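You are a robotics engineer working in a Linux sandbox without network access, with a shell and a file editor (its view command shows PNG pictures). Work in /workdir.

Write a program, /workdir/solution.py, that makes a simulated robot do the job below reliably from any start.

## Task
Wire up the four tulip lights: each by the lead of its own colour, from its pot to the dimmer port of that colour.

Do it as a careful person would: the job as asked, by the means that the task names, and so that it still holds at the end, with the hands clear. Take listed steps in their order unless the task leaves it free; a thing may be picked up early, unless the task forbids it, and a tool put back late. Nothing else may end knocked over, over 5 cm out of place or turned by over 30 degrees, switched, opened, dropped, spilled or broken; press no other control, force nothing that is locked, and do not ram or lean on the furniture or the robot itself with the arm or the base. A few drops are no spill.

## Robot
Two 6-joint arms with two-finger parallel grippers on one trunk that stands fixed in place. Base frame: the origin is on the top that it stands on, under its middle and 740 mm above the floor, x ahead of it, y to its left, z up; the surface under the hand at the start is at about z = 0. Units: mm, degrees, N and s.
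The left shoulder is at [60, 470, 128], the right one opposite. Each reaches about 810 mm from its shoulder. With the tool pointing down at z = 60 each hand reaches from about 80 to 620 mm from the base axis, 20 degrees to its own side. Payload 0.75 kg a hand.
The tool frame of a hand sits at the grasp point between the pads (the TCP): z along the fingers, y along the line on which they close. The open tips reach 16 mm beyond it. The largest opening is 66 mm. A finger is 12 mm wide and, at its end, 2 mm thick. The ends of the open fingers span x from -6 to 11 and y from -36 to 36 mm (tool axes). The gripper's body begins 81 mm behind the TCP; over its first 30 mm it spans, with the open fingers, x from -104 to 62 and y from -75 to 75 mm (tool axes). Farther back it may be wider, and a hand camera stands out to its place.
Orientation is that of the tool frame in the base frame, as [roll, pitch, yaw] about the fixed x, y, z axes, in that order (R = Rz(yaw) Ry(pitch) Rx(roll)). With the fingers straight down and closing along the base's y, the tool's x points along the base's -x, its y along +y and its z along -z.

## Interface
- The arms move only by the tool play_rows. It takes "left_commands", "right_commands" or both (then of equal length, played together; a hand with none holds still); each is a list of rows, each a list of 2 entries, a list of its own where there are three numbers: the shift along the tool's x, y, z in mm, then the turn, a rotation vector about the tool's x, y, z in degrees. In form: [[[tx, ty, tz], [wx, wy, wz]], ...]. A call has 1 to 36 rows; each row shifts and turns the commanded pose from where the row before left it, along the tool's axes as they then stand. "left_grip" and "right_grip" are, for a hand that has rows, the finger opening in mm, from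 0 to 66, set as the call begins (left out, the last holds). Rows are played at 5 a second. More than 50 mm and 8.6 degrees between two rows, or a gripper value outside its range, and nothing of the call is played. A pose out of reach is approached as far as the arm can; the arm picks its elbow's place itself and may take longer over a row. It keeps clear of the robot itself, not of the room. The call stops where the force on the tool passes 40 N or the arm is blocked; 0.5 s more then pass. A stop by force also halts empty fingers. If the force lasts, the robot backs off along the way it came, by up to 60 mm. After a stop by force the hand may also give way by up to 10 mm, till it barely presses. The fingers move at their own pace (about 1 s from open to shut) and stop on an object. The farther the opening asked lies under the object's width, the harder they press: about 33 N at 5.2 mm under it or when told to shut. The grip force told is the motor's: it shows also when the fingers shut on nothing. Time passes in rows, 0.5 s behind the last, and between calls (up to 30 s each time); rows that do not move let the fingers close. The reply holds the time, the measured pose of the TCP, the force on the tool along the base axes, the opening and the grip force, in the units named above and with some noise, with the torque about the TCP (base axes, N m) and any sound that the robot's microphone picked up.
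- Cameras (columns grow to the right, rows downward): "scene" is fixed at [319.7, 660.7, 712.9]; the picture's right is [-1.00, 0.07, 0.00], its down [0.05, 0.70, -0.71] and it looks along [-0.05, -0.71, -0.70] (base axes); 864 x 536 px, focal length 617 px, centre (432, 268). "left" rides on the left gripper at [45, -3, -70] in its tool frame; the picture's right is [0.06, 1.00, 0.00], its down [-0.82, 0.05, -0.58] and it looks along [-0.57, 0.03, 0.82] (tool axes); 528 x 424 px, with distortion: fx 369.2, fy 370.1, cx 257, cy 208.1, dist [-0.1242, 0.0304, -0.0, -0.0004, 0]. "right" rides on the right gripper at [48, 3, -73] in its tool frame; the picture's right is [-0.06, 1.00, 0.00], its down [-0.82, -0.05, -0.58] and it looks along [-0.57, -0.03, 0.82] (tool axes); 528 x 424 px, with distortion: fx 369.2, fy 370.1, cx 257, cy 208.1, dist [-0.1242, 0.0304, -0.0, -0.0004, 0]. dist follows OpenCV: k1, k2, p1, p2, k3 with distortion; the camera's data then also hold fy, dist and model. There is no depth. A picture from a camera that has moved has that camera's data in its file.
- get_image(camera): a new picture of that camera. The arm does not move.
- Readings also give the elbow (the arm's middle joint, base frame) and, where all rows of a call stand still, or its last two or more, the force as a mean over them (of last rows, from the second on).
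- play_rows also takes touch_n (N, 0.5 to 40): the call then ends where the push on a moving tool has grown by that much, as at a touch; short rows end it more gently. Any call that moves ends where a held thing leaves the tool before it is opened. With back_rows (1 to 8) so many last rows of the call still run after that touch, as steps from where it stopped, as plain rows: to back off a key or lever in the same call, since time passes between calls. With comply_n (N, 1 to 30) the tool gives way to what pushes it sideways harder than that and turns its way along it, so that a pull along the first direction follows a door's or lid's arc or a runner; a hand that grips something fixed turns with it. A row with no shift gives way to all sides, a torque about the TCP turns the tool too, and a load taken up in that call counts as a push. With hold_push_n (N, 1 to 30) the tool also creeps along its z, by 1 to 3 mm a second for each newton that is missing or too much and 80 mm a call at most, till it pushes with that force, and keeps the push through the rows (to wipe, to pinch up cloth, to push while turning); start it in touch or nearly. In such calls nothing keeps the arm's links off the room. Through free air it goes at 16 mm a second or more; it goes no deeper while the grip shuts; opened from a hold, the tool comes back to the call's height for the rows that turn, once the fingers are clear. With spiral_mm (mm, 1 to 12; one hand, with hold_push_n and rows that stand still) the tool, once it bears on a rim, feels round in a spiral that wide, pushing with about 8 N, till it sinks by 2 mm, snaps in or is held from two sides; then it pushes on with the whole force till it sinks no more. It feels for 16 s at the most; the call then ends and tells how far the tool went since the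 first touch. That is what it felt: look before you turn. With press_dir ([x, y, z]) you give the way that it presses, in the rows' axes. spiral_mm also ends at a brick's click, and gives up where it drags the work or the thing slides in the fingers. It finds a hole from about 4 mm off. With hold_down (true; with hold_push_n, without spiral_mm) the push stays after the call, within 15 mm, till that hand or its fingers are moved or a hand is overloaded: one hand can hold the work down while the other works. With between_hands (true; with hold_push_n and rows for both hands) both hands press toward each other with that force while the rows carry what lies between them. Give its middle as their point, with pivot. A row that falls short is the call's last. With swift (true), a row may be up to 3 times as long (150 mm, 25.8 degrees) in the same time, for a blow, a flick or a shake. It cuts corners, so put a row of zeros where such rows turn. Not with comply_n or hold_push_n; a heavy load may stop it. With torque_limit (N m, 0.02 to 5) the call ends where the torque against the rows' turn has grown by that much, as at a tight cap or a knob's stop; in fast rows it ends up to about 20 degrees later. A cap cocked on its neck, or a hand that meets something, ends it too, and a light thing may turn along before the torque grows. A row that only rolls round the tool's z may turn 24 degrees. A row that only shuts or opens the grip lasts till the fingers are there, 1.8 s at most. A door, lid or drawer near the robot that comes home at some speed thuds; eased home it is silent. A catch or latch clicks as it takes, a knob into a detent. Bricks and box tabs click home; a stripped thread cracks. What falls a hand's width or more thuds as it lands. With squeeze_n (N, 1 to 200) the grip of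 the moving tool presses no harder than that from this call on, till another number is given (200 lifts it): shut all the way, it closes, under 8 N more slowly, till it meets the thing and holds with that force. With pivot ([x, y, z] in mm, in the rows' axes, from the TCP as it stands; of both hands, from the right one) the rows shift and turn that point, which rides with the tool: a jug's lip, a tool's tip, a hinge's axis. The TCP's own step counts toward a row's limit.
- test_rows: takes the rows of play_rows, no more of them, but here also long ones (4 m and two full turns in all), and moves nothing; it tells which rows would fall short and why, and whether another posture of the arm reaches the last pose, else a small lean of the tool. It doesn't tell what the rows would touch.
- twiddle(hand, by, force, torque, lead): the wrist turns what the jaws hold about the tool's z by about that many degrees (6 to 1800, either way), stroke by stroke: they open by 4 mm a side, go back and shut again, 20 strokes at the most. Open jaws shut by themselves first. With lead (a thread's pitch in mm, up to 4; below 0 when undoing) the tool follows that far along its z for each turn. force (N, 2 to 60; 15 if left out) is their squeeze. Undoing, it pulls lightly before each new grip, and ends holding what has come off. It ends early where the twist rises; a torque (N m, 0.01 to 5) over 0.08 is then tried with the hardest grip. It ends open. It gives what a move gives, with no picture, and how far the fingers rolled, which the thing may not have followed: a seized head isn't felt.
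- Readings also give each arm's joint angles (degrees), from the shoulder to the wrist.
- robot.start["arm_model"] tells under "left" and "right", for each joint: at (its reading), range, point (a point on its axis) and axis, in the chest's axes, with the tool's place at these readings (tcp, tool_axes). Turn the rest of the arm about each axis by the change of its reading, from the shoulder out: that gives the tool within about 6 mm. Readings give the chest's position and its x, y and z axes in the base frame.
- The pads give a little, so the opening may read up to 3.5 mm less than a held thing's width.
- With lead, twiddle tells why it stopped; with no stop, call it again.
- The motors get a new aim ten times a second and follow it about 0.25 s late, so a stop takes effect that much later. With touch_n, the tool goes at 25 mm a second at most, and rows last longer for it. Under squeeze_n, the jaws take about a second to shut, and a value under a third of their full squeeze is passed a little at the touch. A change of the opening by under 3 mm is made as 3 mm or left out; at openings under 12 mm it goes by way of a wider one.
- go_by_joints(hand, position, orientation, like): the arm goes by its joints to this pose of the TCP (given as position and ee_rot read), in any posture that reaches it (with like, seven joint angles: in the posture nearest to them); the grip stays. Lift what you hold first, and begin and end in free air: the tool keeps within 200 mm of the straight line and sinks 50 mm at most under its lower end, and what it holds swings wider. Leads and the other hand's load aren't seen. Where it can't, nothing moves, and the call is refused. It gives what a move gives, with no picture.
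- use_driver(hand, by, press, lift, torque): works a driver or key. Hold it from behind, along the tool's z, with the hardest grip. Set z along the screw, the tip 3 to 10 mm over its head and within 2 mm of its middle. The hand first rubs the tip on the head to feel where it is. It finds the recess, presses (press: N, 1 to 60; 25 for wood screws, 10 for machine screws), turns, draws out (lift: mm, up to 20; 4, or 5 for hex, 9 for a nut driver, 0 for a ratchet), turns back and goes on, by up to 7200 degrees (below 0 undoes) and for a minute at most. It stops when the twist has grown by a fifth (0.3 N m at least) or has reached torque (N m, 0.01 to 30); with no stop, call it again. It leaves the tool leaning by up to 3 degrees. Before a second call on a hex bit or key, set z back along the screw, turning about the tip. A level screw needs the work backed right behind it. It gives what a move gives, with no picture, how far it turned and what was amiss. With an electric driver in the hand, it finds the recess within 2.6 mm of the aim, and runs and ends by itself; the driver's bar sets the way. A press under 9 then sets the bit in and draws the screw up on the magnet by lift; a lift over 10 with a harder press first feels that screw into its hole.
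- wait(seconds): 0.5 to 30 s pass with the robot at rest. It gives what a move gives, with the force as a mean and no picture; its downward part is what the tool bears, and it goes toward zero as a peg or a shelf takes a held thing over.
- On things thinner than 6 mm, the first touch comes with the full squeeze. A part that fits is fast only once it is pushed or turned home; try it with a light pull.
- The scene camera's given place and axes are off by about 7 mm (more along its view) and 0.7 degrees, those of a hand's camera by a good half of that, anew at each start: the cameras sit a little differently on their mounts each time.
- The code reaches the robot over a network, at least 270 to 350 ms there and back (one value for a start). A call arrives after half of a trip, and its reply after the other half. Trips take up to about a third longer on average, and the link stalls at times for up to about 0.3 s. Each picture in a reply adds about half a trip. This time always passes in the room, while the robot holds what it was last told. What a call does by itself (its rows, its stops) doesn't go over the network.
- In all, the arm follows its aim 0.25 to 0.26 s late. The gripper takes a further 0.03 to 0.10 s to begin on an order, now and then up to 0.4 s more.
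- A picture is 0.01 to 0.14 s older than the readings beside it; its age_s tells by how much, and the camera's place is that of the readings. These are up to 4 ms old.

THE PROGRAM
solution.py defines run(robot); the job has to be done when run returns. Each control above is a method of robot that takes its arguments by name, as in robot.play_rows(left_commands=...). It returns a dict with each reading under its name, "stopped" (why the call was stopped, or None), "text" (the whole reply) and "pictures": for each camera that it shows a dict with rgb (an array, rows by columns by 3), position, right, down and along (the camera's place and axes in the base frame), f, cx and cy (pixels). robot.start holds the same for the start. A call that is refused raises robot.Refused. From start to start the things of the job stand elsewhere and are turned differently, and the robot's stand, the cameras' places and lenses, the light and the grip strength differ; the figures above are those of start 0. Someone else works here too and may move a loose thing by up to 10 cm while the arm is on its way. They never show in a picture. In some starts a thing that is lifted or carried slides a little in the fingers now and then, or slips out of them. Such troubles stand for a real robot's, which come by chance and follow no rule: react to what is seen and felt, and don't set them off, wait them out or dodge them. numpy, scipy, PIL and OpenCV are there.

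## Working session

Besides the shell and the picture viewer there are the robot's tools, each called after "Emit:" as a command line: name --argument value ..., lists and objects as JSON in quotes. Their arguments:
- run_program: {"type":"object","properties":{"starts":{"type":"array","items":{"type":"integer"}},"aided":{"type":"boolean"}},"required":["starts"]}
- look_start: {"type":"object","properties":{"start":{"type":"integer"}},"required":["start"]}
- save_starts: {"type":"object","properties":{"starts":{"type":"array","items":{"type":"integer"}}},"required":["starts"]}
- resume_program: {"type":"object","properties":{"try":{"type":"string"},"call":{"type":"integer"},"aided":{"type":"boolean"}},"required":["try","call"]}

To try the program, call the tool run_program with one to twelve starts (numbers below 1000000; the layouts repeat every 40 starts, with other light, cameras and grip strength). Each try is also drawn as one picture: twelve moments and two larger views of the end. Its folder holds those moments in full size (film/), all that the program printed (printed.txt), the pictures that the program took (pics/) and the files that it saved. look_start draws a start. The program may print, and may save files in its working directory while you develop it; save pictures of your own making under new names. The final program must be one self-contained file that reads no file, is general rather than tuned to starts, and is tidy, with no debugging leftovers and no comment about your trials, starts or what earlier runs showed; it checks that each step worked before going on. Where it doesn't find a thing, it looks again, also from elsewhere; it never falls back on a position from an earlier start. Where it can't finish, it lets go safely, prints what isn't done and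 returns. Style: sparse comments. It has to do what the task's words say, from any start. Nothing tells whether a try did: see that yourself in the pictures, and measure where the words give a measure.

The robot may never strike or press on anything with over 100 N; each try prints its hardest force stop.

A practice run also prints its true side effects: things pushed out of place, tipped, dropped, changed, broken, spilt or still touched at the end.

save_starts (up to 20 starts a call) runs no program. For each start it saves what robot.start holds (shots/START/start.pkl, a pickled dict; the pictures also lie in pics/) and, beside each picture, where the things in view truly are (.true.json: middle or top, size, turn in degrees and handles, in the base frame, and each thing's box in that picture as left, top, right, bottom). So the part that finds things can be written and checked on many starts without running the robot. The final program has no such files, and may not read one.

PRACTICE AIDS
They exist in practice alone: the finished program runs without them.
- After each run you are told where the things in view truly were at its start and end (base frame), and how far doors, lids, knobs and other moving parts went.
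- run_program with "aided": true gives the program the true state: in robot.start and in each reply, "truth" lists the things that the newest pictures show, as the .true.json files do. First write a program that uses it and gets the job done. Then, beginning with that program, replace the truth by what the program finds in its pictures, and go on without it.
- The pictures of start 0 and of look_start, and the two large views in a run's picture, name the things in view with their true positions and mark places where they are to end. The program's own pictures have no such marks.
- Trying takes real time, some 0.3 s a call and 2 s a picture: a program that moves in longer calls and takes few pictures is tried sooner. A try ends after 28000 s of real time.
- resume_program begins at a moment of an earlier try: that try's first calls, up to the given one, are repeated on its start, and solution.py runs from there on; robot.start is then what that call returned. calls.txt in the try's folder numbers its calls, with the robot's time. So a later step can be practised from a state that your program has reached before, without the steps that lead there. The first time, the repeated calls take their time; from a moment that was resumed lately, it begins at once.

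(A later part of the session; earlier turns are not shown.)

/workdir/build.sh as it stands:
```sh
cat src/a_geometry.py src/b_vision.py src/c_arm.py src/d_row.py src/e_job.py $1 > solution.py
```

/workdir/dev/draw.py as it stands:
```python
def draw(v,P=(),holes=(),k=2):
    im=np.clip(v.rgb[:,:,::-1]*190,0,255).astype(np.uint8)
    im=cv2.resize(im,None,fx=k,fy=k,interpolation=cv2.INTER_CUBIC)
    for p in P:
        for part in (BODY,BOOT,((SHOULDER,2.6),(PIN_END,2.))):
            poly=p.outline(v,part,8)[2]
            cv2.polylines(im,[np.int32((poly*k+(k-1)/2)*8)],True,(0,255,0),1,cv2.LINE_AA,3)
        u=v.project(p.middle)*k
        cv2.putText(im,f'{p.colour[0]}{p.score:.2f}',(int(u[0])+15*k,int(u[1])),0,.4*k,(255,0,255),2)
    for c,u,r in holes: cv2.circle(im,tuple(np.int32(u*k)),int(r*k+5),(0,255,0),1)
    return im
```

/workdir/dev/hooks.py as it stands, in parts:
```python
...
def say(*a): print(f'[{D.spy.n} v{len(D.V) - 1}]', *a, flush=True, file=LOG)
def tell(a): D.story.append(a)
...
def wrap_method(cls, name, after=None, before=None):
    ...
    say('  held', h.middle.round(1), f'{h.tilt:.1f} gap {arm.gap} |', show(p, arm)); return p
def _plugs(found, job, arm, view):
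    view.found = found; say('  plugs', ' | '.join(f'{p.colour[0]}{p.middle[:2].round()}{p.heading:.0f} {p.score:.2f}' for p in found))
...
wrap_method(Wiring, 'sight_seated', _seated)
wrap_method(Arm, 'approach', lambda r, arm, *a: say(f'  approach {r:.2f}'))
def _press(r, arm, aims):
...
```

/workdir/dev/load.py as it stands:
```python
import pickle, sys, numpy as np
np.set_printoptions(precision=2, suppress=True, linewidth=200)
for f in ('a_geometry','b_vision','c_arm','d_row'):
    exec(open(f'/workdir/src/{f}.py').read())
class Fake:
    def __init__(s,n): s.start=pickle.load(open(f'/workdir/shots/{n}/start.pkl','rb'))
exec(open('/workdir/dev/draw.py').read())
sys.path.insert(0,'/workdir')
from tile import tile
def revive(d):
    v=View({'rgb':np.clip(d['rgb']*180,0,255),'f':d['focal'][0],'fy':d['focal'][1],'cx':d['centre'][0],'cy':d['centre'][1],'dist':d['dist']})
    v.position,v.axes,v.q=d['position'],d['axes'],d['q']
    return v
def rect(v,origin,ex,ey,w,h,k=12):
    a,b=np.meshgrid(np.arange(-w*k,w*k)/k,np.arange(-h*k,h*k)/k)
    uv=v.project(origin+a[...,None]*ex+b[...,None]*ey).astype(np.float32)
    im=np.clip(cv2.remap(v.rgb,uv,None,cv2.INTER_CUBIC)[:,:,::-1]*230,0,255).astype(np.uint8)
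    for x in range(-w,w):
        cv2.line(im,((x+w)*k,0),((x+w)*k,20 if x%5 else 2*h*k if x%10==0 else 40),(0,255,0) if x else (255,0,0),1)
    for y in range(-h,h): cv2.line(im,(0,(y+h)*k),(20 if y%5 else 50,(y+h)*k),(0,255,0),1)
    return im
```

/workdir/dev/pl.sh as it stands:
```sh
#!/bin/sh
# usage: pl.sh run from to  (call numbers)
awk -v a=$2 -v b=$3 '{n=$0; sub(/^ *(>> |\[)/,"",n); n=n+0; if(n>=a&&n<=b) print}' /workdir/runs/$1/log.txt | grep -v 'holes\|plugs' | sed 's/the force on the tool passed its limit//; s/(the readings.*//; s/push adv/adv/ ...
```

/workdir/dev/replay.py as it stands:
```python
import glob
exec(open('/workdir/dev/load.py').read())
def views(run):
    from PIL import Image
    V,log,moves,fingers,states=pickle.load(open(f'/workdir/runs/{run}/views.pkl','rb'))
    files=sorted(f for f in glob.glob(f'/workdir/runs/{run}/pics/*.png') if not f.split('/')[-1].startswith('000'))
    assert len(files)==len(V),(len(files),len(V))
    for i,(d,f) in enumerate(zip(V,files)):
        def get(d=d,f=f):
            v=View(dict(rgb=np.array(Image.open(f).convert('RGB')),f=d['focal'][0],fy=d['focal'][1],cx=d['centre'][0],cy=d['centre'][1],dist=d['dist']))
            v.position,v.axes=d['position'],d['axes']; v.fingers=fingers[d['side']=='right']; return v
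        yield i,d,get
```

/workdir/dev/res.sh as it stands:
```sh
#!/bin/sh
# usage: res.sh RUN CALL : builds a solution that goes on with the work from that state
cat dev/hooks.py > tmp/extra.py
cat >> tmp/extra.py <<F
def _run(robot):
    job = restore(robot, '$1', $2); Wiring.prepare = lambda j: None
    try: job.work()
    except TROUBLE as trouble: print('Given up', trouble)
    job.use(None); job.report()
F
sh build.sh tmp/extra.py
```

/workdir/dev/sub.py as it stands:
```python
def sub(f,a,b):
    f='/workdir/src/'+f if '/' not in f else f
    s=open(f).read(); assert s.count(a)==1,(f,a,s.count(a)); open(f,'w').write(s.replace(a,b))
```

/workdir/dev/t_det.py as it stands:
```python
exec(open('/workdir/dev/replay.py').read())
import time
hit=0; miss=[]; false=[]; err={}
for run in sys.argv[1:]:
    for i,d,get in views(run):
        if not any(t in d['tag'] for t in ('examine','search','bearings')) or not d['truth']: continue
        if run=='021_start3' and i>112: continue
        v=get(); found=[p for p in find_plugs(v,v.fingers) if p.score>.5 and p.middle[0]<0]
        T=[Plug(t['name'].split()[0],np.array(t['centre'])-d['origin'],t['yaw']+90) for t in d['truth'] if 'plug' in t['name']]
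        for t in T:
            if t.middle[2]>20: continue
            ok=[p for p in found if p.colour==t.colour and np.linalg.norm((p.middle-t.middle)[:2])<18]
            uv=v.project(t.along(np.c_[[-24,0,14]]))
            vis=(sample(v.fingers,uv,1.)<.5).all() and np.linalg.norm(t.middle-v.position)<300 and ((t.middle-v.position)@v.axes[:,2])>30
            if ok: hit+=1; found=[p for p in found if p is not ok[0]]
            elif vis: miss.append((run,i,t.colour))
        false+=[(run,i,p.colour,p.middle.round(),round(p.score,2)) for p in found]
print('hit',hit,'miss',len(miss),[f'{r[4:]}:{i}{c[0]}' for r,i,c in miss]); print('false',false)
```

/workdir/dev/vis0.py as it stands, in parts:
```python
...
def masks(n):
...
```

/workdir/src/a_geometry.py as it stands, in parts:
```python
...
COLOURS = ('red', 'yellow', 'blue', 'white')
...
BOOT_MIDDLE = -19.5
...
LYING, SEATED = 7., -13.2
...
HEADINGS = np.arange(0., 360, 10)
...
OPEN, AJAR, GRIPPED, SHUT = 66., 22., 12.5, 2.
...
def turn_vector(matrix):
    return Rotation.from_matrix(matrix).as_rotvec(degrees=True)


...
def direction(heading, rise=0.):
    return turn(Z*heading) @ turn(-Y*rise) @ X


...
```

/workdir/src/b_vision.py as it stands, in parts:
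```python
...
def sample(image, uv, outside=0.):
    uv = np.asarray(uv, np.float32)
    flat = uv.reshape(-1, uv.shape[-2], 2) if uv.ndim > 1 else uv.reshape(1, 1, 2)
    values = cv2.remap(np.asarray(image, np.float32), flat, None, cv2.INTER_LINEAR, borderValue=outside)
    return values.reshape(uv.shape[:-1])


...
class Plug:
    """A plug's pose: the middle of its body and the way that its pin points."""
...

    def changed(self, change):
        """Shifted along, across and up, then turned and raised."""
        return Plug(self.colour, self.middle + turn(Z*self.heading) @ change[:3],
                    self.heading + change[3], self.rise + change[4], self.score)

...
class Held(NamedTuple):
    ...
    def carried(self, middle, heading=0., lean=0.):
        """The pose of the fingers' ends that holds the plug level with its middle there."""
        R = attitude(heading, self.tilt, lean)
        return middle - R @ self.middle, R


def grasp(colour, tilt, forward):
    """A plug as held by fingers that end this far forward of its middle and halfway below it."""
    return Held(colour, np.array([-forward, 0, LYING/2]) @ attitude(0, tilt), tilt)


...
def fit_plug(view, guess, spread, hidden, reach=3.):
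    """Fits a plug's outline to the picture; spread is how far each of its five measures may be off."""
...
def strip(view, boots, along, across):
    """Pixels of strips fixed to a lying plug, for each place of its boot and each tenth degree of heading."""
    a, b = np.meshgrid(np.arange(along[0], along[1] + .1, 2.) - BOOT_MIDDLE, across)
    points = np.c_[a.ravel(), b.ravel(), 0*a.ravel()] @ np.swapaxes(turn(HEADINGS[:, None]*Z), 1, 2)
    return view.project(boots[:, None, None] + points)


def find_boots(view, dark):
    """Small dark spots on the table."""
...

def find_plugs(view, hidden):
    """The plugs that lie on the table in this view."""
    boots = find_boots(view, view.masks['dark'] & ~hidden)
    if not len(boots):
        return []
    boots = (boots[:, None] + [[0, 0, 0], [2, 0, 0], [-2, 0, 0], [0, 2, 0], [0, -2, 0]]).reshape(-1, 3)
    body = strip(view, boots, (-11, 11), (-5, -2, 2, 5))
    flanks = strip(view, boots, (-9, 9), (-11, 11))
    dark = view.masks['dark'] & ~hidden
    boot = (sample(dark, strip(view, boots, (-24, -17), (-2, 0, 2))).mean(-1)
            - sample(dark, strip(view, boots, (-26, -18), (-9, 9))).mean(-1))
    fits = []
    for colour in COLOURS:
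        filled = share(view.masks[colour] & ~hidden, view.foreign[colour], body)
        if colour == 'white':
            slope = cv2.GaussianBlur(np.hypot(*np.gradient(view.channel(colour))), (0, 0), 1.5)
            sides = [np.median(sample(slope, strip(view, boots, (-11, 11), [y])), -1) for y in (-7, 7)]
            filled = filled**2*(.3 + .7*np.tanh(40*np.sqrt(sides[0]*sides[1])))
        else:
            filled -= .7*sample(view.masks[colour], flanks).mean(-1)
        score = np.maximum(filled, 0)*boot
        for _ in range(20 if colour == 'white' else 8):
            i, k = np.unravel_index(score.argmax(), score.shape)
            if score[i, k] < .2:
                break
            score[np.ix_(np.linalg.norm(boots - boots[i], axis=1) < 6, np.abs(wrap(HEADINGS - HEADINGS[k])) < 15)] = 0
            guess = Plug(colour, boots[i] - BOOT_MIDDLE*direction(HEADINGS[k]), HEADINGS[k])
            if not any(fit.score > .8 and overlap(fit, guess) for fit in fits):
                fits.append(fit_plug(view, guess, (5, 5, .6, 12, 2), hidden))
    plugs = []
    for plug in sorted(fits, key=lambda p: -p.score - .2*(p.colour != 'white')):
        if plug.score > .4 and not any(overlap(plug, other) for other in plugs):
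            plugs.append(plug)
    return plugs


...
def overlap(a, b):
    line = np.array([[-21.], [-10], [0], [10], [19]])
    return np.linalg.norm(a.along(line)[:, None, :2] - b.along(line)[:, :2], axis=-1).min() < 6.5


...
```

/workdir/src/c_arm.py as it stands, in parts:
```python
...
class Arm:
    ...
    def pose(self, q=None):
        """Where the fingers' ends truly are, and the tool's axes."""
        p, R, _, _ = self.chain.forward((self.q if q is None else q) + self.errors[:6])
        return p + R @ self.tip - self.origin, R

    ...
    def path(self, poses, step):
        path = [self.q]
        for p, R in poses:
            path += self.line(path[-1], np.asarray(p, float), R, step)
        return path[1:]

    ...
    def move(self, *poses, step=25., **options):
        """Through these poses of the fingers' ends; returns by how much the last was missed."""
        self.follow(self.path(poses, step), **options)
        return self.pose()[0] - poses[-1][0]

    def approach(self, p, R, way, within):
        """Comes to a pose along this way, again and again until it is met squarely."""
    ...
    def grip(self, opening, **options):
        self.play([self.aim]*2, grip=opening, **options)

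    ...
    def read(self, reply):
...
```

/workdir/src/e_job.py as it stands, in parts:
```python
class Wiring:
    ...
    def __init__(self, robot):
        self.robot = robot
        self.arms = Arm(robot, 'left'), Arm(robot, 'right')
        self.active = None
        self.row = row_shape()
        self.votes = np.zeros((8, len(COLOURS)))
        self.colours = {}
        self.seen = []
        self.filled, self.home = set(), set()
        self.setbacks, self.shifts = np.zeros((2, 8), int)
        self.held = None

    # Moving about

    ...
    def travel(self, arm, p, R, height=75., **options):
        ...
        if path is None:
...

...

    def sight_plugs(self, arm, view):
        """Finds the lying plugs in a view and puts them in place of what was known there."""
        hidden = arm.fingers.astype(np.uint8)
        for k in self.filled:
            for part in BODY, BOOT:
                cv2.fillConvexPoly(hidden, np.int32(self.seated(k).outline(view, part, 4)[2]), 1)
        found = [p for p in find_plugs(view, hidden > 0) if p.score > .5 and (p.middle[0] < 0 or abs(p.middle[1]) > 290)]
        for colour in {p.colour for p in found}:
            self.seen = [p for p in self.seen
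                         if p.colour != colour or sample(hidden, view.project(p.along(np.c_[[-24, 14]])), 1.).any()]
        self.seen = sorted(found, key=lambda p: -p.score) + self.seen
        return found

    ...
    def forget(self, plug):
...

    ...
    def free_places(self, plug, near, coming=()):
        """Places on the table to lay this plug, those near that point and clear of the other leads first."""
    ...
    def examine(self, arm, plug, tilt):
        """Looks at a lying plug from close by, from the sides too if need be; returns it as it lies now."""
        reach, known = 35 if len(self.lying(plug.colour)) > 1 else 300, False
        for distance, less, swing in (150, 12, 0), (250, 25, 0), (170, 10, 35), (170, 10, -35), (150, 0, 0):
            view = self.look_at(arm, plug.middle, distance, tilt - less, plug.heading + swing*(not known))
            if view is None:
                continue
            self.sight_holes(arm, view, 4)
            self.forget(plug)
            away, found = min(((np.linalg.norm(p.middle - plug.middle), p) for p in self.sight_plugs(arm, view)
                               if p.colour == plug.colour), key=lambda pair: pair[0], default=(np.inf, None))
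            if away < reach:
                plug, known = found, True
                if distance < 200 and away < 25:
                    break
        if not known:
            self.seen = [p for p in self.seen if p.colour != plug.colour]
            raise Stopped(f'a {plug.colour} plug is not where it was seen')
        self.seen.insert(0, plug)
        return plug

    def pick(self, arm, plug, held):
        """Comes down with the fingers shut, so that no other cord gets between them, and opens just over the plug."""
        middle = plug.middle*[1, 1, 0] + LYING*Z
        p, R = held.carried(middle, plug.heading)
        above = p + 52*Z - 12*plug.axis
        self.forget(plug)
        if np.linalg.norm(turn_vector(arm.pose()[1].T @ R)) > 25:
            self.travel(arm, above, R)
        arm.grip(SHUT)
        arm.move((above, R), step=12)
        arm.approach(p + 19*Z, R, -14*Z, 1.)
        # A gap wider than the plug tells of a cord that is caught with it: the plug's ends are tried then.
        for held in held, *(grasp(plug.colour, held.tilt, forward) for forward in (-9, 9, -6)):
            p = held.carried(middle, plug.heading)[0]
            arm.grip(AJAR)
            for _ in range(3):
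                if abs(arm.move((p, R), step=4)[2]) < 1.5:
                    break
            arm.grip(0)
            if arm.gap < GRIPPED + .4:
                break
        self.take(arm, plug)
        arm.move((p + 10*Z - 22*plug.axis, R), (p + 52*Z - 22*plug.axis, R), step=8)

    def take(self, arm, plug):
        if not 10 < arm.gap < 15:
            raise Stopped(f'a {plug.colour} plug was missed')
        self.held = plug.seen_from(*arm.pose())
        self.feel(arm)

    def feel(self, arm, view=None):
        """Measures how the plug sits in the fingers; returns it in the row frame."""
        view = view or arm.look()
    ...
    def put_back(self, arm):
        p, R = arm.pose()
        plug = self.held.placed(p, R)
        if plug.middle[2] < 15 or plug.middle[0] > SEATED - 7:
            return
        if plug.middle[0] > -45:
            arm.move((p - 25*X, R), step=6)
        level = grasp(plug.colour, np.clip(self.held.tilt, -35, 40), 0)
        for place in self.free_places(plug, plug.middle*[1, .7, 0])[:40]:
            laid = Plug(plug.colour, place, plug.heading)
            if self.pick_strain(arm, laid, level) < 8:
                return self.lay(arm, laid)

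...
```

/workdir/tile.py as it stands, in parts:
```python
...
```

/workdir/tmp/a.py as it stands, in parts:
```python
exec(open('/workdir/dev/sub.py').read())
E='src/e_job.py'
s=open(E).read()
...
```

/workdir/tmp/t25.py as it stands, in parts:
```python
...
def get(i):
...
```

```bash
cd /workdir && python3 - <<'E'
import sys; sys.path.insert(0,'dev')
from sub import sub
sub('b_vision.py', '''def find_plugs(view, hidden):
    """The plugs that lie on the table in this view."""
    boots = find_boots(view, view.masks['dark'] & ~hidden)
    if not len(boots):
        return []
    boots = (boots[:, None] + [[0, 0, 0], [2, 0, 0], [-2, 0, 0], [0, 2, 0], [0, -2, 0]]).reshape(-1, 3)
    body = strip(view, boots, (-11, 11), (-5, -2, 2, 5))
    flanks = strip(view, boots, (-9, 9), (-11, 11))
    dark = view.masks['dark'] & ~hidden
    boot = (sample(dark, strip(view, boots, (-24, -17), (-2, 0, 2))).mean(-1)
            - sample(dark, strip(view, boots, (-26, -18), (-9, 9))).mean(-1))
    fits = []
    for colour in COLOURS:
''', '''def guess_plugs(view, hidden):
    """Rough poses of what may be lying plugs: a boot with a body of one colour before it."""
    dark = view.masks['dark'] & ~hidden
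    boots = find_boots(view, dark)
    if not len(boots):
        return
    boots = (boots[:, None] + [[0, 0, 0], [2, 0, 0], [-2, 0, 0], [0, 2, 0], [0, -2, 0]]).reshape(-1, 3)
    body = strip(view, boots, (-11, 11), (-5, -2, 2, 5))
    flanks = strip(view, boots, (-9, 9), (-11, 11))
    boot = (sample(dark, strip(view, boots, (-24, -17), (-2, 0, 2))).mean(-1)
            - sample(dark, strip(view, boots, (-26, -18), (-9, 9))).mean(-1))
    for colour in COLOURS:
''')
sub('b_vision.py', '''            guess = Plug(colour, boots[i] - BOOT_MIDDLE*direction(HEADINGS[k]), HEADINGS[k])
            if not any(fit.score > .8 and overlap(fit, guess) for fit in fits):
                fits.append(fit_plug(view, guess, (5, 5, .6, 12, 2), hidden))
    plugs = []
''', '''            yield Plug(colour, boots[i] - BOOT_MIDDLE*direction(HEADINGS[k]), HEADINGS[k])


def fit_lying(view, guess, hidden):
    """Fits a plug that lies flat or, failing that, with one end propped up on a cord."""
    best = flat = fit_plug(view, guess, (5, 5, .6, 12, 2), hidden)
    if .08 < flat.score < .75:
        ray = flat.middle - view.position
        for rise in -10, -20, 12:
            middle = flat.middle + ray/ray[2]*(LYING + abs(rise)/5 - flat.middle[2])
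            plug = fit_plug(view, Plug(flat.colour, middle, flat.heading, rise), (5, 5, .6, 12, 3), hidden)
            if plug.score > max(best.score, flat.score + .1, .6):
                best = plug
    return best


def find_plugs(view, hidden, expected=()):
    """The plugs that lie on the table in this view."""
    fits, plugs = [], []
    for guess in itertools.chain(guess_plugs(view, hidden), expected):
        if not any(fit.score > .8 and overlap(fit, guess) for fit in fits):
            fits.append(fit_lying(view, guess, hidden))
''')
E
cat > tmp/t25b.py <<'E'
exec(open('/workdir/tmp/t25.py').read().split("if __name__")[0])
import time
for i in (3,14,15,16,17,18,59,60,61,62,63,72):
    v=get(i); t=time.time()
    f=lambda e:[f'{p.middle.round()} {p.heading:.0f} {p.rise:.0f} s{p.score:.2f}' for p in find_plugs(v,v.fingers,e) if p.middle[0]<0]
    print(i,f(()),f([Plug('white',[-95.3,-62,7],-62)]), f'{time.time()-t:.1f}')
E
python3 tmp/t25b.py; ls runs | tr '\n' ' '; python3 dev/t_det.py 021_start0 021_start3 021_start25 021_start27 024_start27 024_start2 024_start33
```

```text
87 ['/workdir/runs/025_start27/pics/291_right.png', '/workdir/runs/025_start27/pics/293_right.png', '/workdir/runs/025_start27/pics/313_right.png']
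3 ['[-100.  -60.   11.] -57 -19 s0.85'] ['[-100.  -60.   11.] -57 -19 s0.85'] 2.7
14 ['[-94. -59.   9.] -52 -10 s0.83'] ['[-94. -59.   9.] -52 -10 s0.83'] 2.0
15 [] [] 5.7
16 ['[-94. -59.   9.] -52 -10 s0.77'] ['[-94. -59.   9.] -52 -10 s0.77'] 2.9
17 [] ['[-94. -60.   7.] -46 -1 s0.54'] 3.6
18 ['[-87. -67.   7.] -48 -1 s0.47'] ['[-93. -58.   9.] -52 -10 s0.77'] 3.1
59 ['[-93. -60.   9.] -52 -9 s0.60'] ['[-93. -60.   9.] -52 -9 s0.60'] 2.3
60 ['[-93. -59.   7.] -55 0 s0.52'] ['[-93. -59.   7.] -55 0 s0.52'] 3.0
61 [] ['[-94. -59.   9.] -52 -10 s0.72'] 2.7
62 ['[-94. -59.   9.] -52 -10 s0.73'] ['[-94. -59.   9.] -52 -10 s0.73'] 2.7
63 ['[-94. -58.   9.] -52 -10 s0.80'] ['[-94. -58.   9.] -52 -10 s0.80'] 2.6
72 ['[-97. -54.   9.] -51 -9 s0.85'] ['[-97. -54.   9.] -51 -9 s0.85'] 1.4
002_start1 004_start0 005_start0 005_start3 005_start30 006_start1 007_start1 008_start1 009_start1 010_start1 011_start1 012_start1 013_start1 014_start1 015_start1 016_start1 017_start1 018_start1 019_start1 020_start1 021_start0 021_start25 021_start27 021_start3 022_start15 022_start19 022_start27 022_start29 022_start3 022_start33 023_start3 024_start15 024_start19 024_start2 024_start27 024_start29 024_start33 025_start27 hit 292 miss 9 ['start3:64y', 'start3:94w', 'start3:95w', 'start3:103w', 'start3:104w', 'start3:105w', 'start3:111w', 'start3:112w', 'start33:11b']
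false [('024_start27', 79, 'white', array([-100.,  -52.,    7.]), 0.65)]
```

```bash
cd /workdir && python3 - <<'E'
import sys; sys.path.insert(0,'dev')
from sub import sub
sub('e_job.py', "def sight_plugs(self, arm, view):", "def sight_plugs(self, arm, view, expected=()):")
sub('e_job.py', "        found = [p for p in find_plugs(view, hidden > 0) if p.score > .5 and (p.middle[0] < 0 or abs(p.middle[1]) > 290)]\n",
"        found = [p for p in find_plugs(view, hidden > 0, expected)\n                 if p.score > .5 and (p.middle[0] < 0 or abs(p.middle[1]) > 290)]\n")
sub('e_job.py', '''            away, found = min(((np.linalg.norm(p.middle - plug.middle), p) for p in self.sight_plugs(arm, view)
                               if p.colour == plug.colour), key=lambda pair: pair[0], default=(np.inf, None))
''', '''            alike = [p for p in self.sight_plugs(arm, view, [plug.flat()]) if p.colour == plug.colour]
            away, found = min(((np.linalg.norm(p.middle - plug.middle), p) for p in alike),
                              key=lambda pair: pair[0], default=(np.inf, None))
''')
sub('b_vision.py', '''    def changed(self, change):''', '''    def flat(self):
        return Plug(self.colour, np.r_[self.middle[:2], LYING], self.heading)

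    def changed(self, change):''')
s=open('src/e_job.py').read()
a=s.index("    def pick(self"); b=s.index("    def take(self")
s=s[:a]+'''    def pick(self, arm, plug, held):
        """Comes down with the fingers shut, so that no other cord gets between them, and opens just over the plug.

        A grip that is wider than the plug has caught a cord all the same; the plug's ends are tried then.
        """
        middle = plug.flat().middle
        p, R = held.carried(middle, plug.heading)
        above = p + 52*Z - 12*plug.axis
        self.forget(plug)
        if np.linalg.norm(turn_vector(arm.pose()[1].T @ R)) > 25:
            self.travel(arm, above, R)
        arm.grip(SHUT)
        arm.move((above, R), step=12)
        for tries, held in enumerate([held] + [grasp(plug.colour, held.tilt, forward) for forward in (-9, 9, -9)]):
            if tries:
                arm.grip(AJAR)
                arm.move((p + 30*Z, R), step=8)
                arm.grip(SHUT)
            p = held.carried(middle, plug.heading)[0]
            arm.approach(p + 19*Z, R, -14*Z, 1.)
            arm.grip(AJAR)
            for _ in range(3):
                if abs(arm.move((p, R), step=4)[2]) < 1.5:
                    break
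            arm.grip(0)
            if arm.gap < GRIPPED + .4:
                break
        self.take(arm, plug)
        self.source = middle
        arm.move((p + 10*Z - 22*plug.axis, R), (p + 52*Z - 22*plug.axis, R), step=8)

'''+s[b:]
s=s.replace("        self.held = None\n\n    # Moving","        self.held = self.source = None\n\n    # Moving")
s=s.replace("self.free_places(plug, plug.middle*[1, .7, 0])[:40]","self.free_places(plug, self.source)[:40]")
open('src/e_job.py','w').write(s)
s=open('dev/hooks.py').read()
s=s.replace("def _plugs(found, job, arm, view):","def _plugs(found, job, arm, view, *a):")
s=s.replace("wrap_method(Arm, 'approach',","wrap_method(Arm, 'grip', lambda r, arm, o: o == 0 and (say('  gap', arm.gap), arm.gap > 12.85 and tell(f'gap{arm.gap}')))\nwrap_method(Arm, 'approach',")
open('dev/hooks.py','w').write(s)
E
grep -n "source" src/e_job.py; sh dev/res.sh 024_start27 250
```

```text
21:        self.held = self.source = None
415:        self.source = middle
578:        for place in self.free_places(plug, self.source)[:40]:
```

Emit:
resume_program --try "024_start27" --call 250 --aided true

```text
start 27: the program ran to its end; ended at 592 s after 114 calls; force stops 1, the hardest at 40 N; side effects: none; picture: runs/026_start27/film.png
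truly, at the start (base frame, mm): red lead middle [142.0, 129.0, 3.0]; red plug middle [246.0, 177.0, 7.0], turned -83.0 degrees; red plug middle [254.0, 106.0, 7.0], turned -83.0 degrees; white lead middle [117.0, -95.0, 3.0]; white plug middle [222.0, -51.0, 7.0], turned -86.0 degrees; white plug middle [228.0, -122.0, 7.0], turned -86.0 degrees; yellow lead middle [208.0, -188.0, 4.0]; yellow plug middle [325.0, -199.0, 7.0], turned -116.0 degrees; yellow plug middle [294.0, -263.0, 7.0], turned -116.0 degrees; blue lead middle [78.0, -252.0, 3.0]; blue plug middle [188.0, -218.0, 7.0], turned -91.0 degrees; blue plug middle [186.0, -290.0, 7.0], turned -91.0 degrees
truly, at the end (base frame, mm): red lead middle [240.0, 15.0, 21.0]; red plug middle [336.0, 130.0, 45.0], turned -89.0 degrees; red plug middle [336.0, -99.0, 45.0], turned -89.0 degrees; white lead middle [239.0, -73.0, 20.0]; white plug middle [336.0, 35.0, 45.0], turned -90.0 degrees; white plug middle [336.0, -182.0, 45.0], turned -92.0 degrees; yellow lead middle [244.0, -185.0, 21.0]; yellow plug middle [335.0, -58.0, 44.0], turned -87.0 degrees; yellow plug middle [336.0, -275.0, 45.0], turned -90.0 degrees; blue lead middle [242.0, -246.0, 20.0]; blue plug middle [336.0, -141.0, 45.0], turned -90.0 degrees; blue plug middle [336.0, -370.0, 45.0], turned -90.0 degrees
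home 8 grip 33.8 | c5 under9 R gap14.0 F26 | c3 L lean-20 F18 | inspect
```

```bash
cd /workdir && sh dev/pl.sh 026_start27 0 120 170 | grep -v ' adv ' | grep -v '^\[[3-9][0-9] .*held'; cd runs/026_start27;  python3 ../../tile.py 3 1 v001* v002* v003* 2>&1 | tail -1
```

```text
[0 v-1] === connect 5 [-120.7 -1.9 6.9] h5.2 r-0.9 s0.91 8.586181164195054
[2 v0] examined [-116.7 -0.5 6.9] h-37.7 r-0.6 s0.90 T[10.1 -1.2 -0.7] h-38 r0
[2 v0] pick right Held(colour='white', middle=array([ 0.85, 0. , -4.53]), tilt=30)
[6 v0] approach 0.50
[11 v0] gap 14.0
[17 v0] approach 0.96
[20 v0] gap 12.7
[21 v1] held [-14.4 -0.5 0.4] 21.9 gap 12.7 | [-113.9 -3.8 9.5] h-41.7 r8.5 s0.49 T[10.2 -3. -3.3] h-45 r0
[25 v2] mouth 5 [-0.06 0.36]
[25 v2] held [-13.9 -1.4 3.3] 30.2 gap 12.7 | [-42.3 -62.2 43.7] h-6.5 r-8.0 s0.86 T[ 9.6 -1.7 -1.6] h-6 r-8
[28 v3] mouth 5 [-0.02 0.23]
[28 v3] held [-13.8 -1.3 3.2] 30.3 gap 12.7 | [-43.2 -61.9 46.1] h-6.3 r-0.0 s0.88 T[10.4 -2.1 -0.8] h-6 r0
[31 v3] approach 0.68
[35 v5] mouth 5 [ 0.18 -0.11]
[37 v5] approach 0.38
[41 v7] mouth 5 [0.27 0.1 ]
[45 v7] approach 0.32
 >> 60 heard: snap
[62 v12] pushed True
[66 v14] seated 5 [-13.3 -62.2 45.2] h-2.0 r-0.6 s0.84 T[ 9.7 -1.8 -0.8] h-2 r-1
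[66 v14] === connect 3 [-93.9 226. 6.9] h7.4 r-0.8 s0.92 0.0
[69 v15] examined [-93.4 223.8 6.8] h13.2 r-0.0 s0.94 T[-3.9 2.5 -1.5] h13 r0
[69 v15] pick left Held(colour='red', middle=array([ 0.85, 0. , -4.53]), tilt=30)
[73 v15] approach 1.03
[76 v15] gap 12.7
[78 v16] lean (np.float64(4.0), np.int64(-20))
[81 v17] mouth 3 [-0.25 0.07]
[86 v17] approach 0.16
 >> 98 heard: snap
 >> 99 stopped in row 3 (left hand): at 40 N 
[100 v20] pushed True
[101 v21] held [ 0.6 -0. -4.5] 29.3 gap 12.7 | [-13.6 20.7 45.1] h0.3 r-0.0 s0.88 T[-3.7 2.6 -2.3] h1 r0
[104 v22] seated 3 [-13.5 21.2 45.2] h0.3 r-0.3 s0.83 T[-3.8 2.2 -2.4] h1 r0
[104 v22] === inspect
[106 v23] seated 0 [-13.5 249.9 44.9] h1.1 r-0.5 s0.94 T[-3.8 2.4 -2.1] h1 r0
[106 v23] seated 1 [-13.7 154.9 45. ] h0.2 r0.4 s0.93 T[-3.6 2.4 -2.2] h0 r0
[109 v24] seated 2 [-14.5 62.3 45.1] h3.1 r0.5 s0.91 T[ 9.8 -2.3 -1.7] h3 r2
[109 v24] seated 3 [-13.3 21.1 45.1] h0.3 r-1.2 s0.91 T[ 9.6 -2.1 -0.7] h1 r0
[111 v25] seated 4 [-13.8 -20.8 45.2] h0.6 r-0.5 s0.83 T[10.2 -2.2 -0.8] h0 r1
[111 v25] seated 5 [-13.3 -62.2 45. ] h-1.8 r-0.3 s0.91 T[ 9.6 -1.8 -0.6] h-2 r-1
[113 v26] seated 6 [ -13.7 -154.8 45. ] h0.7 r0.4 s0.93 T[10. -2.2 -0.6] h0 r0
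[113 v26] seated 7 [ -13.5 -250. 45.1] h-0.4 r0.1 s0.94 T[ 9.8 -2. -0.7] h0 r0
[114 v26] END home 8 grip 33.8 | c5 under9 R gap14.0 F26 | c3 L lean-20 F18 | inspect
```

View /workdir/tmp/t.png

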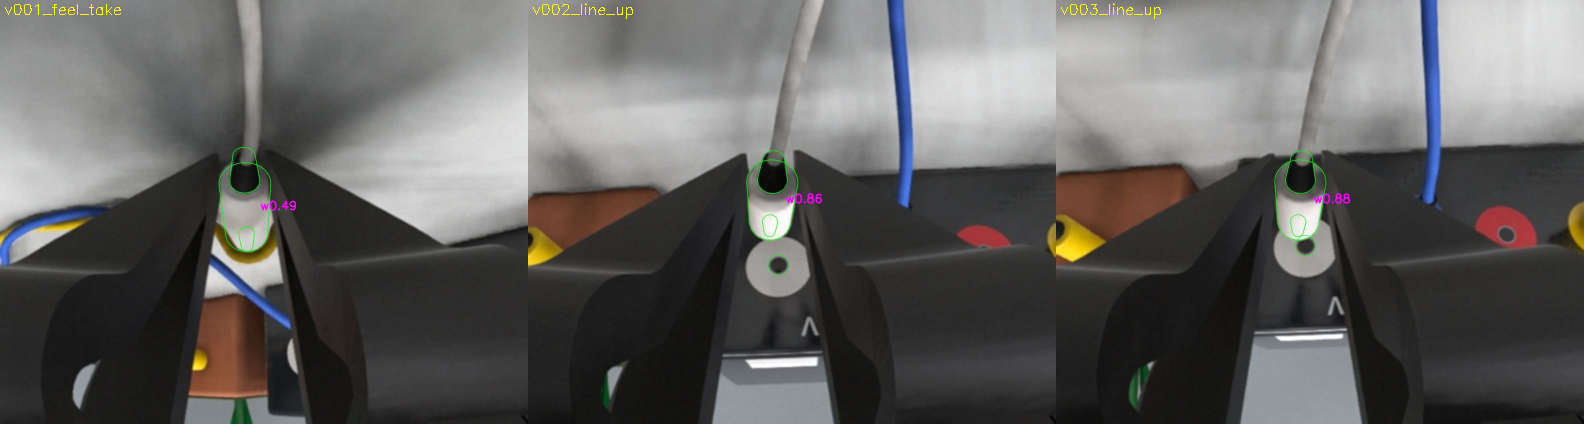

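```bash
cd /workdir && sed -i 's/for forward in (-9, 9, -9)/for forward in (-7, 9, -10)/' src/e_job.py && sh build.sh dev/hooks.py && python3 dev/dry.py plain 0 4 | tail -3
```

```text
(no output)
```

Emit:
run_program --starts '[4,5,6,7,8,9,10,11,12,13]' --aided true

```text
start 4: the program ran to its end; ended at 581 s after 330 calls; force stops 0; side effects: none; picture: runs/027_start4/film.png
truly, at the start (base frame, mm): red lead middle [240.0, 348.0, 3.0]; red plug middle [348.0, 313.0, 7.0], turned -126.0 degrees; red plug middle [306.0, 255.0, 7.0], turned -126.0 degrees; white lead middle [206.0, 164.0, 4.0]; white plug middle [320.0, 155.0, 7.0], turned -112.0 degrees; white plug middle [293.0, 90.0, 7.0], turned -113.0 degrees; yellow lead middle [269.0, 104.0, 3.0]; yellow plug middle [380.0, 76.0, 7.0], turned -123.0 degrees; yellow plug middle [341.0, 15.0, 7.0], turned -123.0 degrees; blue lead middle [237.0, -222.0, 3.0]; blue plug middle [351.0, -215.0, 7.0], turned -105.0 degrees; blue plug middle [333.0, -284.0, 7.0], turned -105.0 degrees
truly, at the end (base frame, mm): red lead middle [289.0, 165.0, 22.0]; red plug middle [386.0, 280.0, 45.0], turned -90.0 degrees; red plug middle [386.0, 51.0, 45.0], turned -90.0 degrees; white lead middle [289.0, 74.0, 19.0]; white plug middle [386.0, 185.0, 45.0], turned -89.0 degrees; white plug middle [385.0, -33.0, 44.0], turned -90.0 degrees; yellow lead middle [289.0, -12.0, 20.0]; yellow plug middle [386.0, 93.0, 45.0], turned -90.0 degrees; yellow plug middle [386.0, -125.0, 45.0], turned -90.0 degrees; blue lead middle [290.0, -104.0, 20.0]; blue plug middle [386.0, 9.0, 45.0], turned -90.0 degrees; blue plug middle [386.0, -220.0, 45.0], turned -90.0 degrees
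home 8 grip 33.8 | c1 L F14 | c5 L F10 | c6 R F18 | c2 L F22 | c0 L24 F18 | c3 L F18 | c4 R F30 | c7 R F18 | inspect

start 5: the program ran to its end; ended at 429 s after 232 calls; force stops 0; side effects: none; picture: runs/027_start5/film.png
truly, at the start (base frame, mm): red lead middle [238.0, 208.0, 3.0]; red plug middle [353.0, 201.0, 7.0], turned -112.0 degrees; red plug middle [326.0, 135.0, 7.0], turned -112.0 degrees; white lead middle [194.0, 66.0, 3.0]; white plug middle [309.0, 62.0, 7.0], turned -110.0 degrees; white plug middle [285.0, -5.0, 7.0], turned -110.0 degrees; yellow lead middle [233.0, -75.0, 3.0]; yellow plug middle [345.0, -99.0, 7.0], turned -120.0 degrees; yellow plug middle [309.0, -161.0, 7.0], turned -120.0 degrees; blue lead middle [143.0, -287.0, 3.0]; blue plug middle [219.0, -201.0, 7.0], turned -60.0 degrees; blue plug middle [255.0, -263.0, 7.0], turned -60.0 degrees
truly, at the end (base frame, mm): red lead middle [289.0, 114.0, 21.0]; red plug middle [386.0, 230.0, 45.0], turned -90.0 degrees; red plug middle [385.0, 1.0, 44.0], turned -90.0 degrees; white lead middle [243.0, 106.0, 11.0]; white plug middle [385.0, 135.0, 45.0], turned -90.0 degrees; white plug middle [291.0, -7.0, 7.0], turned -125.0 degrees; yellow lead middle [253.0, -22.0, 12.0]; yellow plug middle [385.0, 43.0, 45.0], turned -90.0 degrees; yellow plug middle [310.0, -159.0, 7.0], turned -134.0 degrees; blue lead middle [138.0, -287.0, 3.0]; blue plug middle [219.0, -201.0, 7.0], turned -60.0 degrees; blue plug middle [248.0, -268.0, 7.0], turned -61.0 degrees
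Not done: no plug is known to be home in the blue port.
Not done: no plug is known to be home in the white port.
Not done: no plug is known to be home in the yellow pot.
Not done: no plug is known to be home in the blue pot.
home 4 grip 33.8 | c3 L F22 | c1 L F22 x1:-15.2 | c2 L F22 | c5 R gap13.0 !172:stopped in row 6 (right hand): the held thing left the tool; search | c0 L F14 | c7 R !231:there is no clear way lay search !232:there is no clear way search !232:there is no clear way search !232:there is no clear way | c6 !232:a yellow plug is not where it was seen search !232:there is no clear way search !232:there is no clear way search !232:there is no clear way search !232:there is no clear way | c5 under7 !232:a white plug is not where it was seen search !232:there is no clear way search !232:there is no clear way | c7 !232:a blue plug is not where it was seen search !232:there is no clear way search !232:there is no clear way search !232:there is no clear way search !232:there is no clear way search !232:there is no clear way search !232:there is no clear way search !232:there is no clear way search !232:there is no cl

start 6: the program ran to its end; ended at 643 s after 364 calls; force stops 0; side effects: none; picture: runs/027_start6/film.png
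truly, at the start (base frame, mm): red lead middle [292.0, 246.0, 3.0]; red plug middle [393.0, 301.0, 7.0], turned -80.0 degrees; red plug middle [405.0, 230.0, 7.0], turned -80.0 degrees; white lead middle [305.0, 85.0, 3.0]; white plug middle [418.0, 68.0, 7.0], turned -117.0 degrees; white plug middle [386.0, 4.0, 7.0], turned -117.0 degrees; yellow lead middle [241.0, -41.0, 3.0]; yellow plug middle [355.0, -54.0, 7.0], turned -115.0 degrees; yellow plug middle [325.0, -119.0, 7.0], turned -115.0 degrees; blue lead middle [314.0, -197.0, 3.0]; blue plug middle [399.0, -121.0, 7.0], turned -66.0 degrees; blue plug middle [428.0, -186.0, 7.0], turned -66.0 degrees
truly, at the end (base frame, mm): red lead middle [340.0, 114.0, 21.0]; red plug middle [436.0, 230.0, 45.0], turned -90.0 degrees; red plug middle [436.0, 1.0, 45.0], turned -90.0 degrees; white lead middle [339.0, 27.0, 19.0]; white plug middle [436.0, 135.0, 45.0], turned -89.0 degrees; white plug middle [436.0, -83.0, 45.0], turned -90.0 degrees; yellow lead middle [338.0, -66.0, 20.0]; yellow plug middle [436.0, 43.0, 45.0], turned -90.0 degrees; yellow plug middle [436.0, -175.0, 45.0], turned -91.0 degrees; blue lead middle [340.0, -156.0, 20.0]; blue plug middle [436.0, -41.0, 45.0], turned -90.0 degrees; blue plug middle [436.0, -270.0, 45.0], turned -90.0 degrees
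home 8 grip 33.7 | c1 L F14 | c7 R F18 | c6 under22 R F22 | c2 R lean10 F14 | c5 R F22 | c3 L F14 | c0 L F18 | c4 R F14 | inspect

start 7: the program ran to its end; ended at 642 s after 368 calls; force stops 0; side effects: none; picture: runs/027_start7/film.png
truly, at the start (base frame, mm): red lead middle [261.0, 251.0, 3.0]; red plug middle [364.0, 300.0, 7.0], turned -83.0 degrees; red plug middle [373.0, 229.0, 7.0], turned -83.0 degrees; white lead middle [227.0, 86.0, 3.0]; white plug middle [341.0, 99.0, 7.0], turned -102.0 degrees; white plug middle [326.0, 28.0, 7.0], turned -102.0 degrees; yellow lead middle [208.0, -92.0, 3.0]; yellow plug middle [304.0, -29.0, 7.0], turned -75.0 degrees; yellow plug middle [322.0, -98.0, 7.0], turned -75.0 degrees; blue lead middle [187.0, -188.0, 4.0]; blue plug middle [293.0, -145.0, 7.0], turned -86.0 degrees; blue plug middle [298.0, -216.0, 7.0], turned -87.0 degrees
truly, at the end (base frame, mm): red lead middle [289.0, 164.0, 21.0]; red plug middle [386.0, 280.0, 45.0], turned -89.0 degrees; red plug middle [386.0, 51.0, 45.0], turned -90.0 degrees; white lead middle [289.0, 80.0, 19.0]; white plug middle [386.0, 185.0, 45.0], turned -89.0 degrees; white plug middle [386.0, -33.0, 45.0], turned -90.0 degrees; yellow lead middle [288.0, -17.0, 20.0]; yellow plug middle [385.0, 93.0, 45.0], turned -89.0 degrees; yellow plug middle [385.0, -125.0, 45.0], turned -91.0 degrees; blue lead middle [290.0, -105.0, 21.0]; blue plug middle [386.0, 9.0, 45.0], turned -90.0 degrees; blue plug middle [386.0, -220.0, 45.0], turned -91.0 degrees
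home 8 grip 34.0 | shift4 R25 lay | c6 R F22 | c0 L F3 | c3 L F22 | c1 L F18 | c2 L F26 | c5 R F14 | c7 R F18 | c4 R F22 | inspect

start 8: the program ran to its end; ended at 639 s after 354 calls; force stops 0; side effects: none; picture: runs/027_start8/film.png
truly, at the start (base frame, mm): red lead middle [251.0, 228.0, 3.0]; red plug middle [365.0, 223.0, 7.0], turned -111.0 degrees; red plug middle [339.0, 156.0, 7.0], turned -111.0 degrees; white lead middle [164.0, 12.0, 3.0]; white plug middle [267.0, 64.0, 7.0], turned -81.0 degrees; white plug middle [277.0, -7.0, 7.0], turned -81.0 degrees; yellow lead middle [240.0, -167.0, 3.0]; yellow plug middle [322.0, -89.0, 7.0], turned -64.0 degrees; yellow plug middle [354.0, -154.0, 7.0], turned -66.0 degrees; blue lead middle [255.0, -277.0, 4.0]; blue plug middle [356.0, -223.0, 7.0], turned -80.0 degrees; blue plug middle [368.0, -295.0, 7.0], turned -81.0 degrees
truly, at the end (base frame, mm): red lead middle [289.0, 116.0, 22.0]; red plug middle [386.0, 230.0, 45.0], turned -90.0 degrees; red plug middle [386.0, 1.0, 45.0], turned -91.0 degrees; white lead middle [289.0, 29.0, 18.0]; white plug middle [386.0, 135.0, 45.0], turned -90.0 degrees; white plug middle [386.0, -83.0, 45.0], turned -91.0 degrees; yellow lead middle [303.0, -51.0, 23.0]; yellow plug middle [386.0, 43.0, 45.0], turned -89.0 degrees; yellow plug middle [385.0, -174.0, 44.0], turned -92.0 degrees; blue lead middle [295.0, -158.0, 25.0]; blue plug middle [386.0, -41.0, 45.0], turned -91.0 degrees; blue plug middle [386.0, -270.0, 45.0], turned -90.0 degrees
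home 8 grip 33.6 | c1 L F14 | c6 R F22 | shift5 L25 lay | c2 R lean10 F14 | c0 L F14 | c3 under13 L F18 | c5 R F22 | c7 R F14 | c4 R35 F14 x4:-14.7 | inspect

start 9: the program ran to its end; ended at 1509 s after 712 calls; force stops 5, the hardest at 54 N; side effects: none; picture: runs/027_start9/film.png
truly, at the start (base frame, mm): red lead middle [213.0, 255.0, 3.0]; red plug middle [326.0, 264.0, 7.0], turned -103.0 degrees; red plug middle [310.0, 194.0, 7.0], turned -103.0 degrees; white lead middle [210.0, 21.0, 3.0]; white plug middle [319.0, 57.0, 7.0], turned -90.0 degrees; white plug middle [319.0, -15.0, 7.0], turned -90.0 degrees; yellow lead middle [225.0, -51.0, 4.0]; yellow plug middle [340.0, -59.0, 7.0], turned -113.0 degrees; yellow plug middle [311.0, -126.0, 7.0], turned -113.0 degrees; blue lead middle [156.0, -183.0, 3.0]; blue plug middle [270.0, -176.0, 7.0], turned -105.0 degrees; blue plug middle [252.0, -245.0, 7.0], turned -105.0 degrees
truly, at the end (base frame, mm): red lead middle [289.0, 115.0, 23.0]; red plug middle [386.0, 230.0, 45.0], turned -90.0 degrees; red plug middle [386.0, 1.0, 45.0], turned -89.0 degrees; white lead middle [271.0, 67.0, 11.0]; white plug middle [386.0, 135.0, 45.0], turned -90.0 degrees; white plug middle [366.0, 14.0, 7.0], turned -75.0 degrees; yellow lead middle [284.0, -81.0, 12.0]; yellow plug middle [378.0, 12.0, 20.0], turned -69.0 degrees; yellow plug middle [386.0, -175.0, 45.0], turned -90.0 degrees; blue lead middle [290.0, -157.0, 21.0]; blue plug middle [386.0, -41.0, 45.0], turned -89.0 degrees; blue plug middle [386.0, -270.0, 45.0], turned -90.0 degrees
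Not done: no plug is known to be home in the white port.
home 7 grip 33.8 | c1 L F22 | c2 L F26 | c5 L !129:a white plug was missed search | c0 L !143:the hand is held off its way search !147:the hand did not get where it was sent search | c7 R F10 | c4 R F22 | c6 R F14 | c5 under214 L35 !263:stopped in row 6 (left hand): the force on the tool passed i search !302:a white plug was not found search | c0 L F22 | c5 under195 !353:the hand did not get where it was sent | c3 L F14 search | c5 under326 !394:the hand did not get where it was sent search | c5 under217 R35 !411:the hand did not get where it was sent search | c5 under296 !440:the hand did not get where it was sent search | c5 under313 !448:the hand did not get where it was sent search | c5 under293 !458:the hand did not get where it was sent search | c5 under277 R35 !485:the hand did not get where it was sent search | c5 under316 R35 !502:stopped in row 4 (right hand): the force on the tool passed  sear

start 10: the program ran to its end; ended at 552 s after 329 calls; force stops 0; side effects: none; picture: runs/027_start10/film.png
truly, at the start (base frame, mm): red lead middle [220.0, 192.0, 3.0]; red plug middle [335.0, 201.0, 7.0], turned -104.0 degrees; red plug middle [316.0, 131.0, 7.0], turned -104.0 degrees; white lead middle [306.0, 115.0, 3.0]; white plug middle [420.0, 101.0, 7.0], turned -115.0 degrees; white plug middle [389.0, 36.0, 7.0], turned -115.0 degrees; yellow lead middle [256.0, -155.0, 3.0]; yellow plug middle [359.0, -105.0, 7.0], turned -83.0 degrees; yellow plug middle [368.0, -176.0, 7.0], turned -83.0 degrees; blue lead middle [307.0, -213.0, 5.0]; blue plug middle [419.0, -246.0, 7.0], turned -126.0 degrees; blue plug middle [378.0, -303.0, 7.0], turned -126.0 degrees
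truly, at the end (base frame, mm): red lead middle [340.0, 105.0, 21.0]; red plug middle [436.0, 230.0, 45.0], turned -90.0 degrees; red plug middle [436.0, 1.0, 45.0], turned -90.0 degrees; white lead middle [342.0, 40.0, 21.0]; white plug middle [436.0, 135.0, 45.0], turned -90.0 degrees; white plug middle [436.0, -83.0, 45.0], turned -90.0 degrees; yellow lead middle [337.0, -69.0, 23.0]; yellow plug middle [436.0, 43.0, 45.0], turned -90.0 degrees; yellow plug middle [436.0, -175.0, 45.0], turned -91.0 degrees; blue lead middle [338.0, -155.0, 22.0]; blue plug middle [436.0, -41.0, 45.0], turned -90.0 degrees; blue plug middle [436.0, -270.0, 45.0], turned -90.0 degrees
home 8 grip 32.9 | c1 L F14 | c0 L F14 | c3 under17 L F14 | c5 L lean-30 F18 | c4 R F18 | c6 R F14 | c2 under3 R lean10 F14 | c7 R F10 | inspect

start 11: the program ran to its end; ended at 17 s after 9 calls; force stops 0; side effects: none; picture: runs/027_start11/film.png
truly, at the start (base frame, mm): red lead middle [231.0, 220.0, 3.0]; red plug middle [343.0, 243.0, 7.0], turned -96.0 degrees; red plug middle [335.0, 172.0, 7.0], turned -96.0 degrees; white lead middle [284.0, 40.0, 4.0]; white plug middle [391.0, 105.0, 7.0], turned -69.0 degrees; white plug middle [390.0, 23.0, 7.0], turned -80.0 degrees; yellow lead middle [268.0, -77.0, 3.0]; yellow plug middle [369.0, -71.0, 7.0], turned -111.0 degrees; yellow plug middle [371.0, -158.0, 7.0], turned -112.0 degrees; blue lead middle [335.0, -216.0, 3.0]; blue plug middle [449.0, -223.0, 7.0], turned -111.0 degrees; blue plug middle [422.0, -290.0, 7.0], turned -112.0 degrees
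truly, at the end (base frame, mm): red lead middle [231.0, 220.0, 3.0]; red plug middle [343.0, 243.0, 7.0], turned -96.0 degrees; red plug middle [335.0, 172.0, 7.0], turned -96.0 degrees; white lead middle [284.0, 40.0, 4.0]; white plug middle [391.0, 105.0, 7.0], turned -69.0 degrees; white plug middle [390.0, 23.0, 7.0], turned -80.0 degrees; yellow lead middle [268.0, -77.0, 3.0]; yellow plug middle [369.0, -71.0, 7.0], turned -111.0 degrees; yellow plug middle [371.0, -158.0, 7.0], turned -112.0 degrees; blue lead middle [335.0, -216.0, 3.0]; blue plug middle [449.0, -223.0, 7.0], turned -111.0 degrees; blue plug middle [422.0, -290.0, 7.0], turned -112.0 degrees
Given up: out of reach.
Not done: no plug is known to be home in the number 1 pot.
Not done: no plug is known to be home in the number 2 pot.
Not done: no plug is known to be home in the number 3 port.
Not done: no plug is known to be home in the number 4 port.
Not done: no plug is known to be home in the number 5 port.
Not done: no plug is known to be home in the number 6 port.
Not done: no plug is known to be home in the number 7 pot.
Not done: no plug is known to be home in the number 8 pot.
home 0 grip 0.1 !9:out of reach

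start 12: the program ran to its end; ended at 810 s after 424 calls; force stops 2, the hardest at 41 N; side effects: none; picture: runs/027_start12/film.png
truly, at the start (base frame, mm): red lead middle [212.0, 216.0, 4.0]; red plug middle [280.0, 309.0, 7.0], turned -55.0 degrees; red plug middle [321.0, 250.0, 7.0], turned -55.0 degrees; white lead middle [197.0, 136.0, 4.0]; white plug middle [307.0, 157.0, 7.0], turned -99.0 degrees; white plug middle [302.0, 85.0, 7.0], turned -97.0 degrees; yellow lead middle [184.0, 96.0, 3.0]; yellow plug middle [296.0, 121.0, 7.0], turned -94.0 degrees; yellow plug middle [288.0, 50.0, 7.0], turned -96.0 degrees; blue lead middle [94.0, -198.0, 3.0]; blue plug middle [203.0, -164.0, 7.0], turned -91.0 degrees; blue plug middle [202.0, -236.0, 7.0], turned -91.0 degrees
truly, at the end (base frame, mm): red lead middle [279.0, 188.0, 43.0]; red plug middle [335.0, 280.0, 45.0], turned -89.0 degrees; red plug middle [335.0, 52.0, 45.0], turned -94.0 degrees; white lead middle [301.0, 125.0, 49.0]; white plug middle [336.0, 185.0, 45.0], turned -90.0 degrees; white plug middle [335.0, -32.0, 45.0], turned -93.0 degrees; yellow lead middle [241.0, -26.0, 17.0]; yellow plug middle [336.0, 93.0, 45.0], turned -90.0 degrees; yellow plug middle [336.0, -125.0, 45.0], turned -90.0 degrees; blue lead middle [241.0, -117.0, 19.0]; blue plug middle [335.0, 8.0, 44.0], turned -88.0 degrees; blue plug middle [336.0, -220.0, 45.0], turned -90.0 degrees
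home 8 grip 33.9 | c6 R F10 | c3 L F10 | c1 !106:a white plug is not where it was seen search | c0 L F6 | c7 R F22 | c4 R F34 | c5 under7 R35 F14 | c1 under3 L35 !304:stopped in row 1 (left hand): the force on the tool passed i search !306:the hand did not get where it was sent | c2 under60 !308:the hand did not get where it was sent search | c2 under36 L17 F22 | c1 under81 L F14 | inspect x4:-15.4

start 13: the program ran to its end; ended at 630 s after 363 calls; force stops 0; side effects: none; picture: runs/027_start13/film.png
truly, at the start (base frame, mm): red lead middle [223.0, 214.0, 3.0]; red plug middle [333.0, 247.0, 7.0], turned -91.0 degrees; red plug middle [331.0, 176.0, 7.0], turned -91.0 degrees; white lead middle [226.0, -18.0, 3.0]; white plug middle [319.0, 49.0, 7.0], turned -72.0 degrees; white plug middle [341.0, -20.0, 7.0], turned -72.0 degrees; yellow lead middle [233.0, -156.0, 3.0]; yellow plug middle [328.0, -91.0, 7.0], turned -73.0 degrees; yellow plug middle [347.0, -160.0, 7.0], turned -72.0 degrees; blue lead middle [191.0, -233.0, 3.0]; blue plug middle [300.0, -166.0, 7.0], turned -68.0 degrees; blue plug middle [289.0, -239.0, 7.0], turned -71.0 degrees
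truly, at the end (base frame, mm): red lead middle [290.0, 115.0, 21.0]; red plug middle [386.0, 230.0, 45.0], turned -90.0 degrees; red plug middle [386.0, 1.0, 46.0], turned -90.0 degrees; white lead middle [289.0, 27.0, 19.0]; white plug middle [386.0, 135.0, 45.0], turned -90.0 degrees; white plug middle [386.0, -83.0, 45.0], turned -91.0 degrees; yellow lead middle [288.0, -74.0, 21.0]; yellow plug middle [386.0, 42.0, 45.0], turned -88.0 degrees; yellow plug middle [386.0, -175.0, 45.0], turned -90.0 degrees; blue lead middle [290.0, -152.0, 20.0]; blue plug middle [385.0, -41.0, 45.0], turned -90.0 degrees; blue plug middle [386.0, -270.0, 45.0], turned -91.0 degrees
home 8 grip 33.8 | c1 L nomouth F14 | c6 R F18 | c4 under21 R F14FAILED !130:a plug did not find its hole lay | c0 L F18 | c7 R F6 | c4 under3 R F18 | c2 R lean10 F10 | c5 under6 R F26 | c3 L F18 | inspect
```

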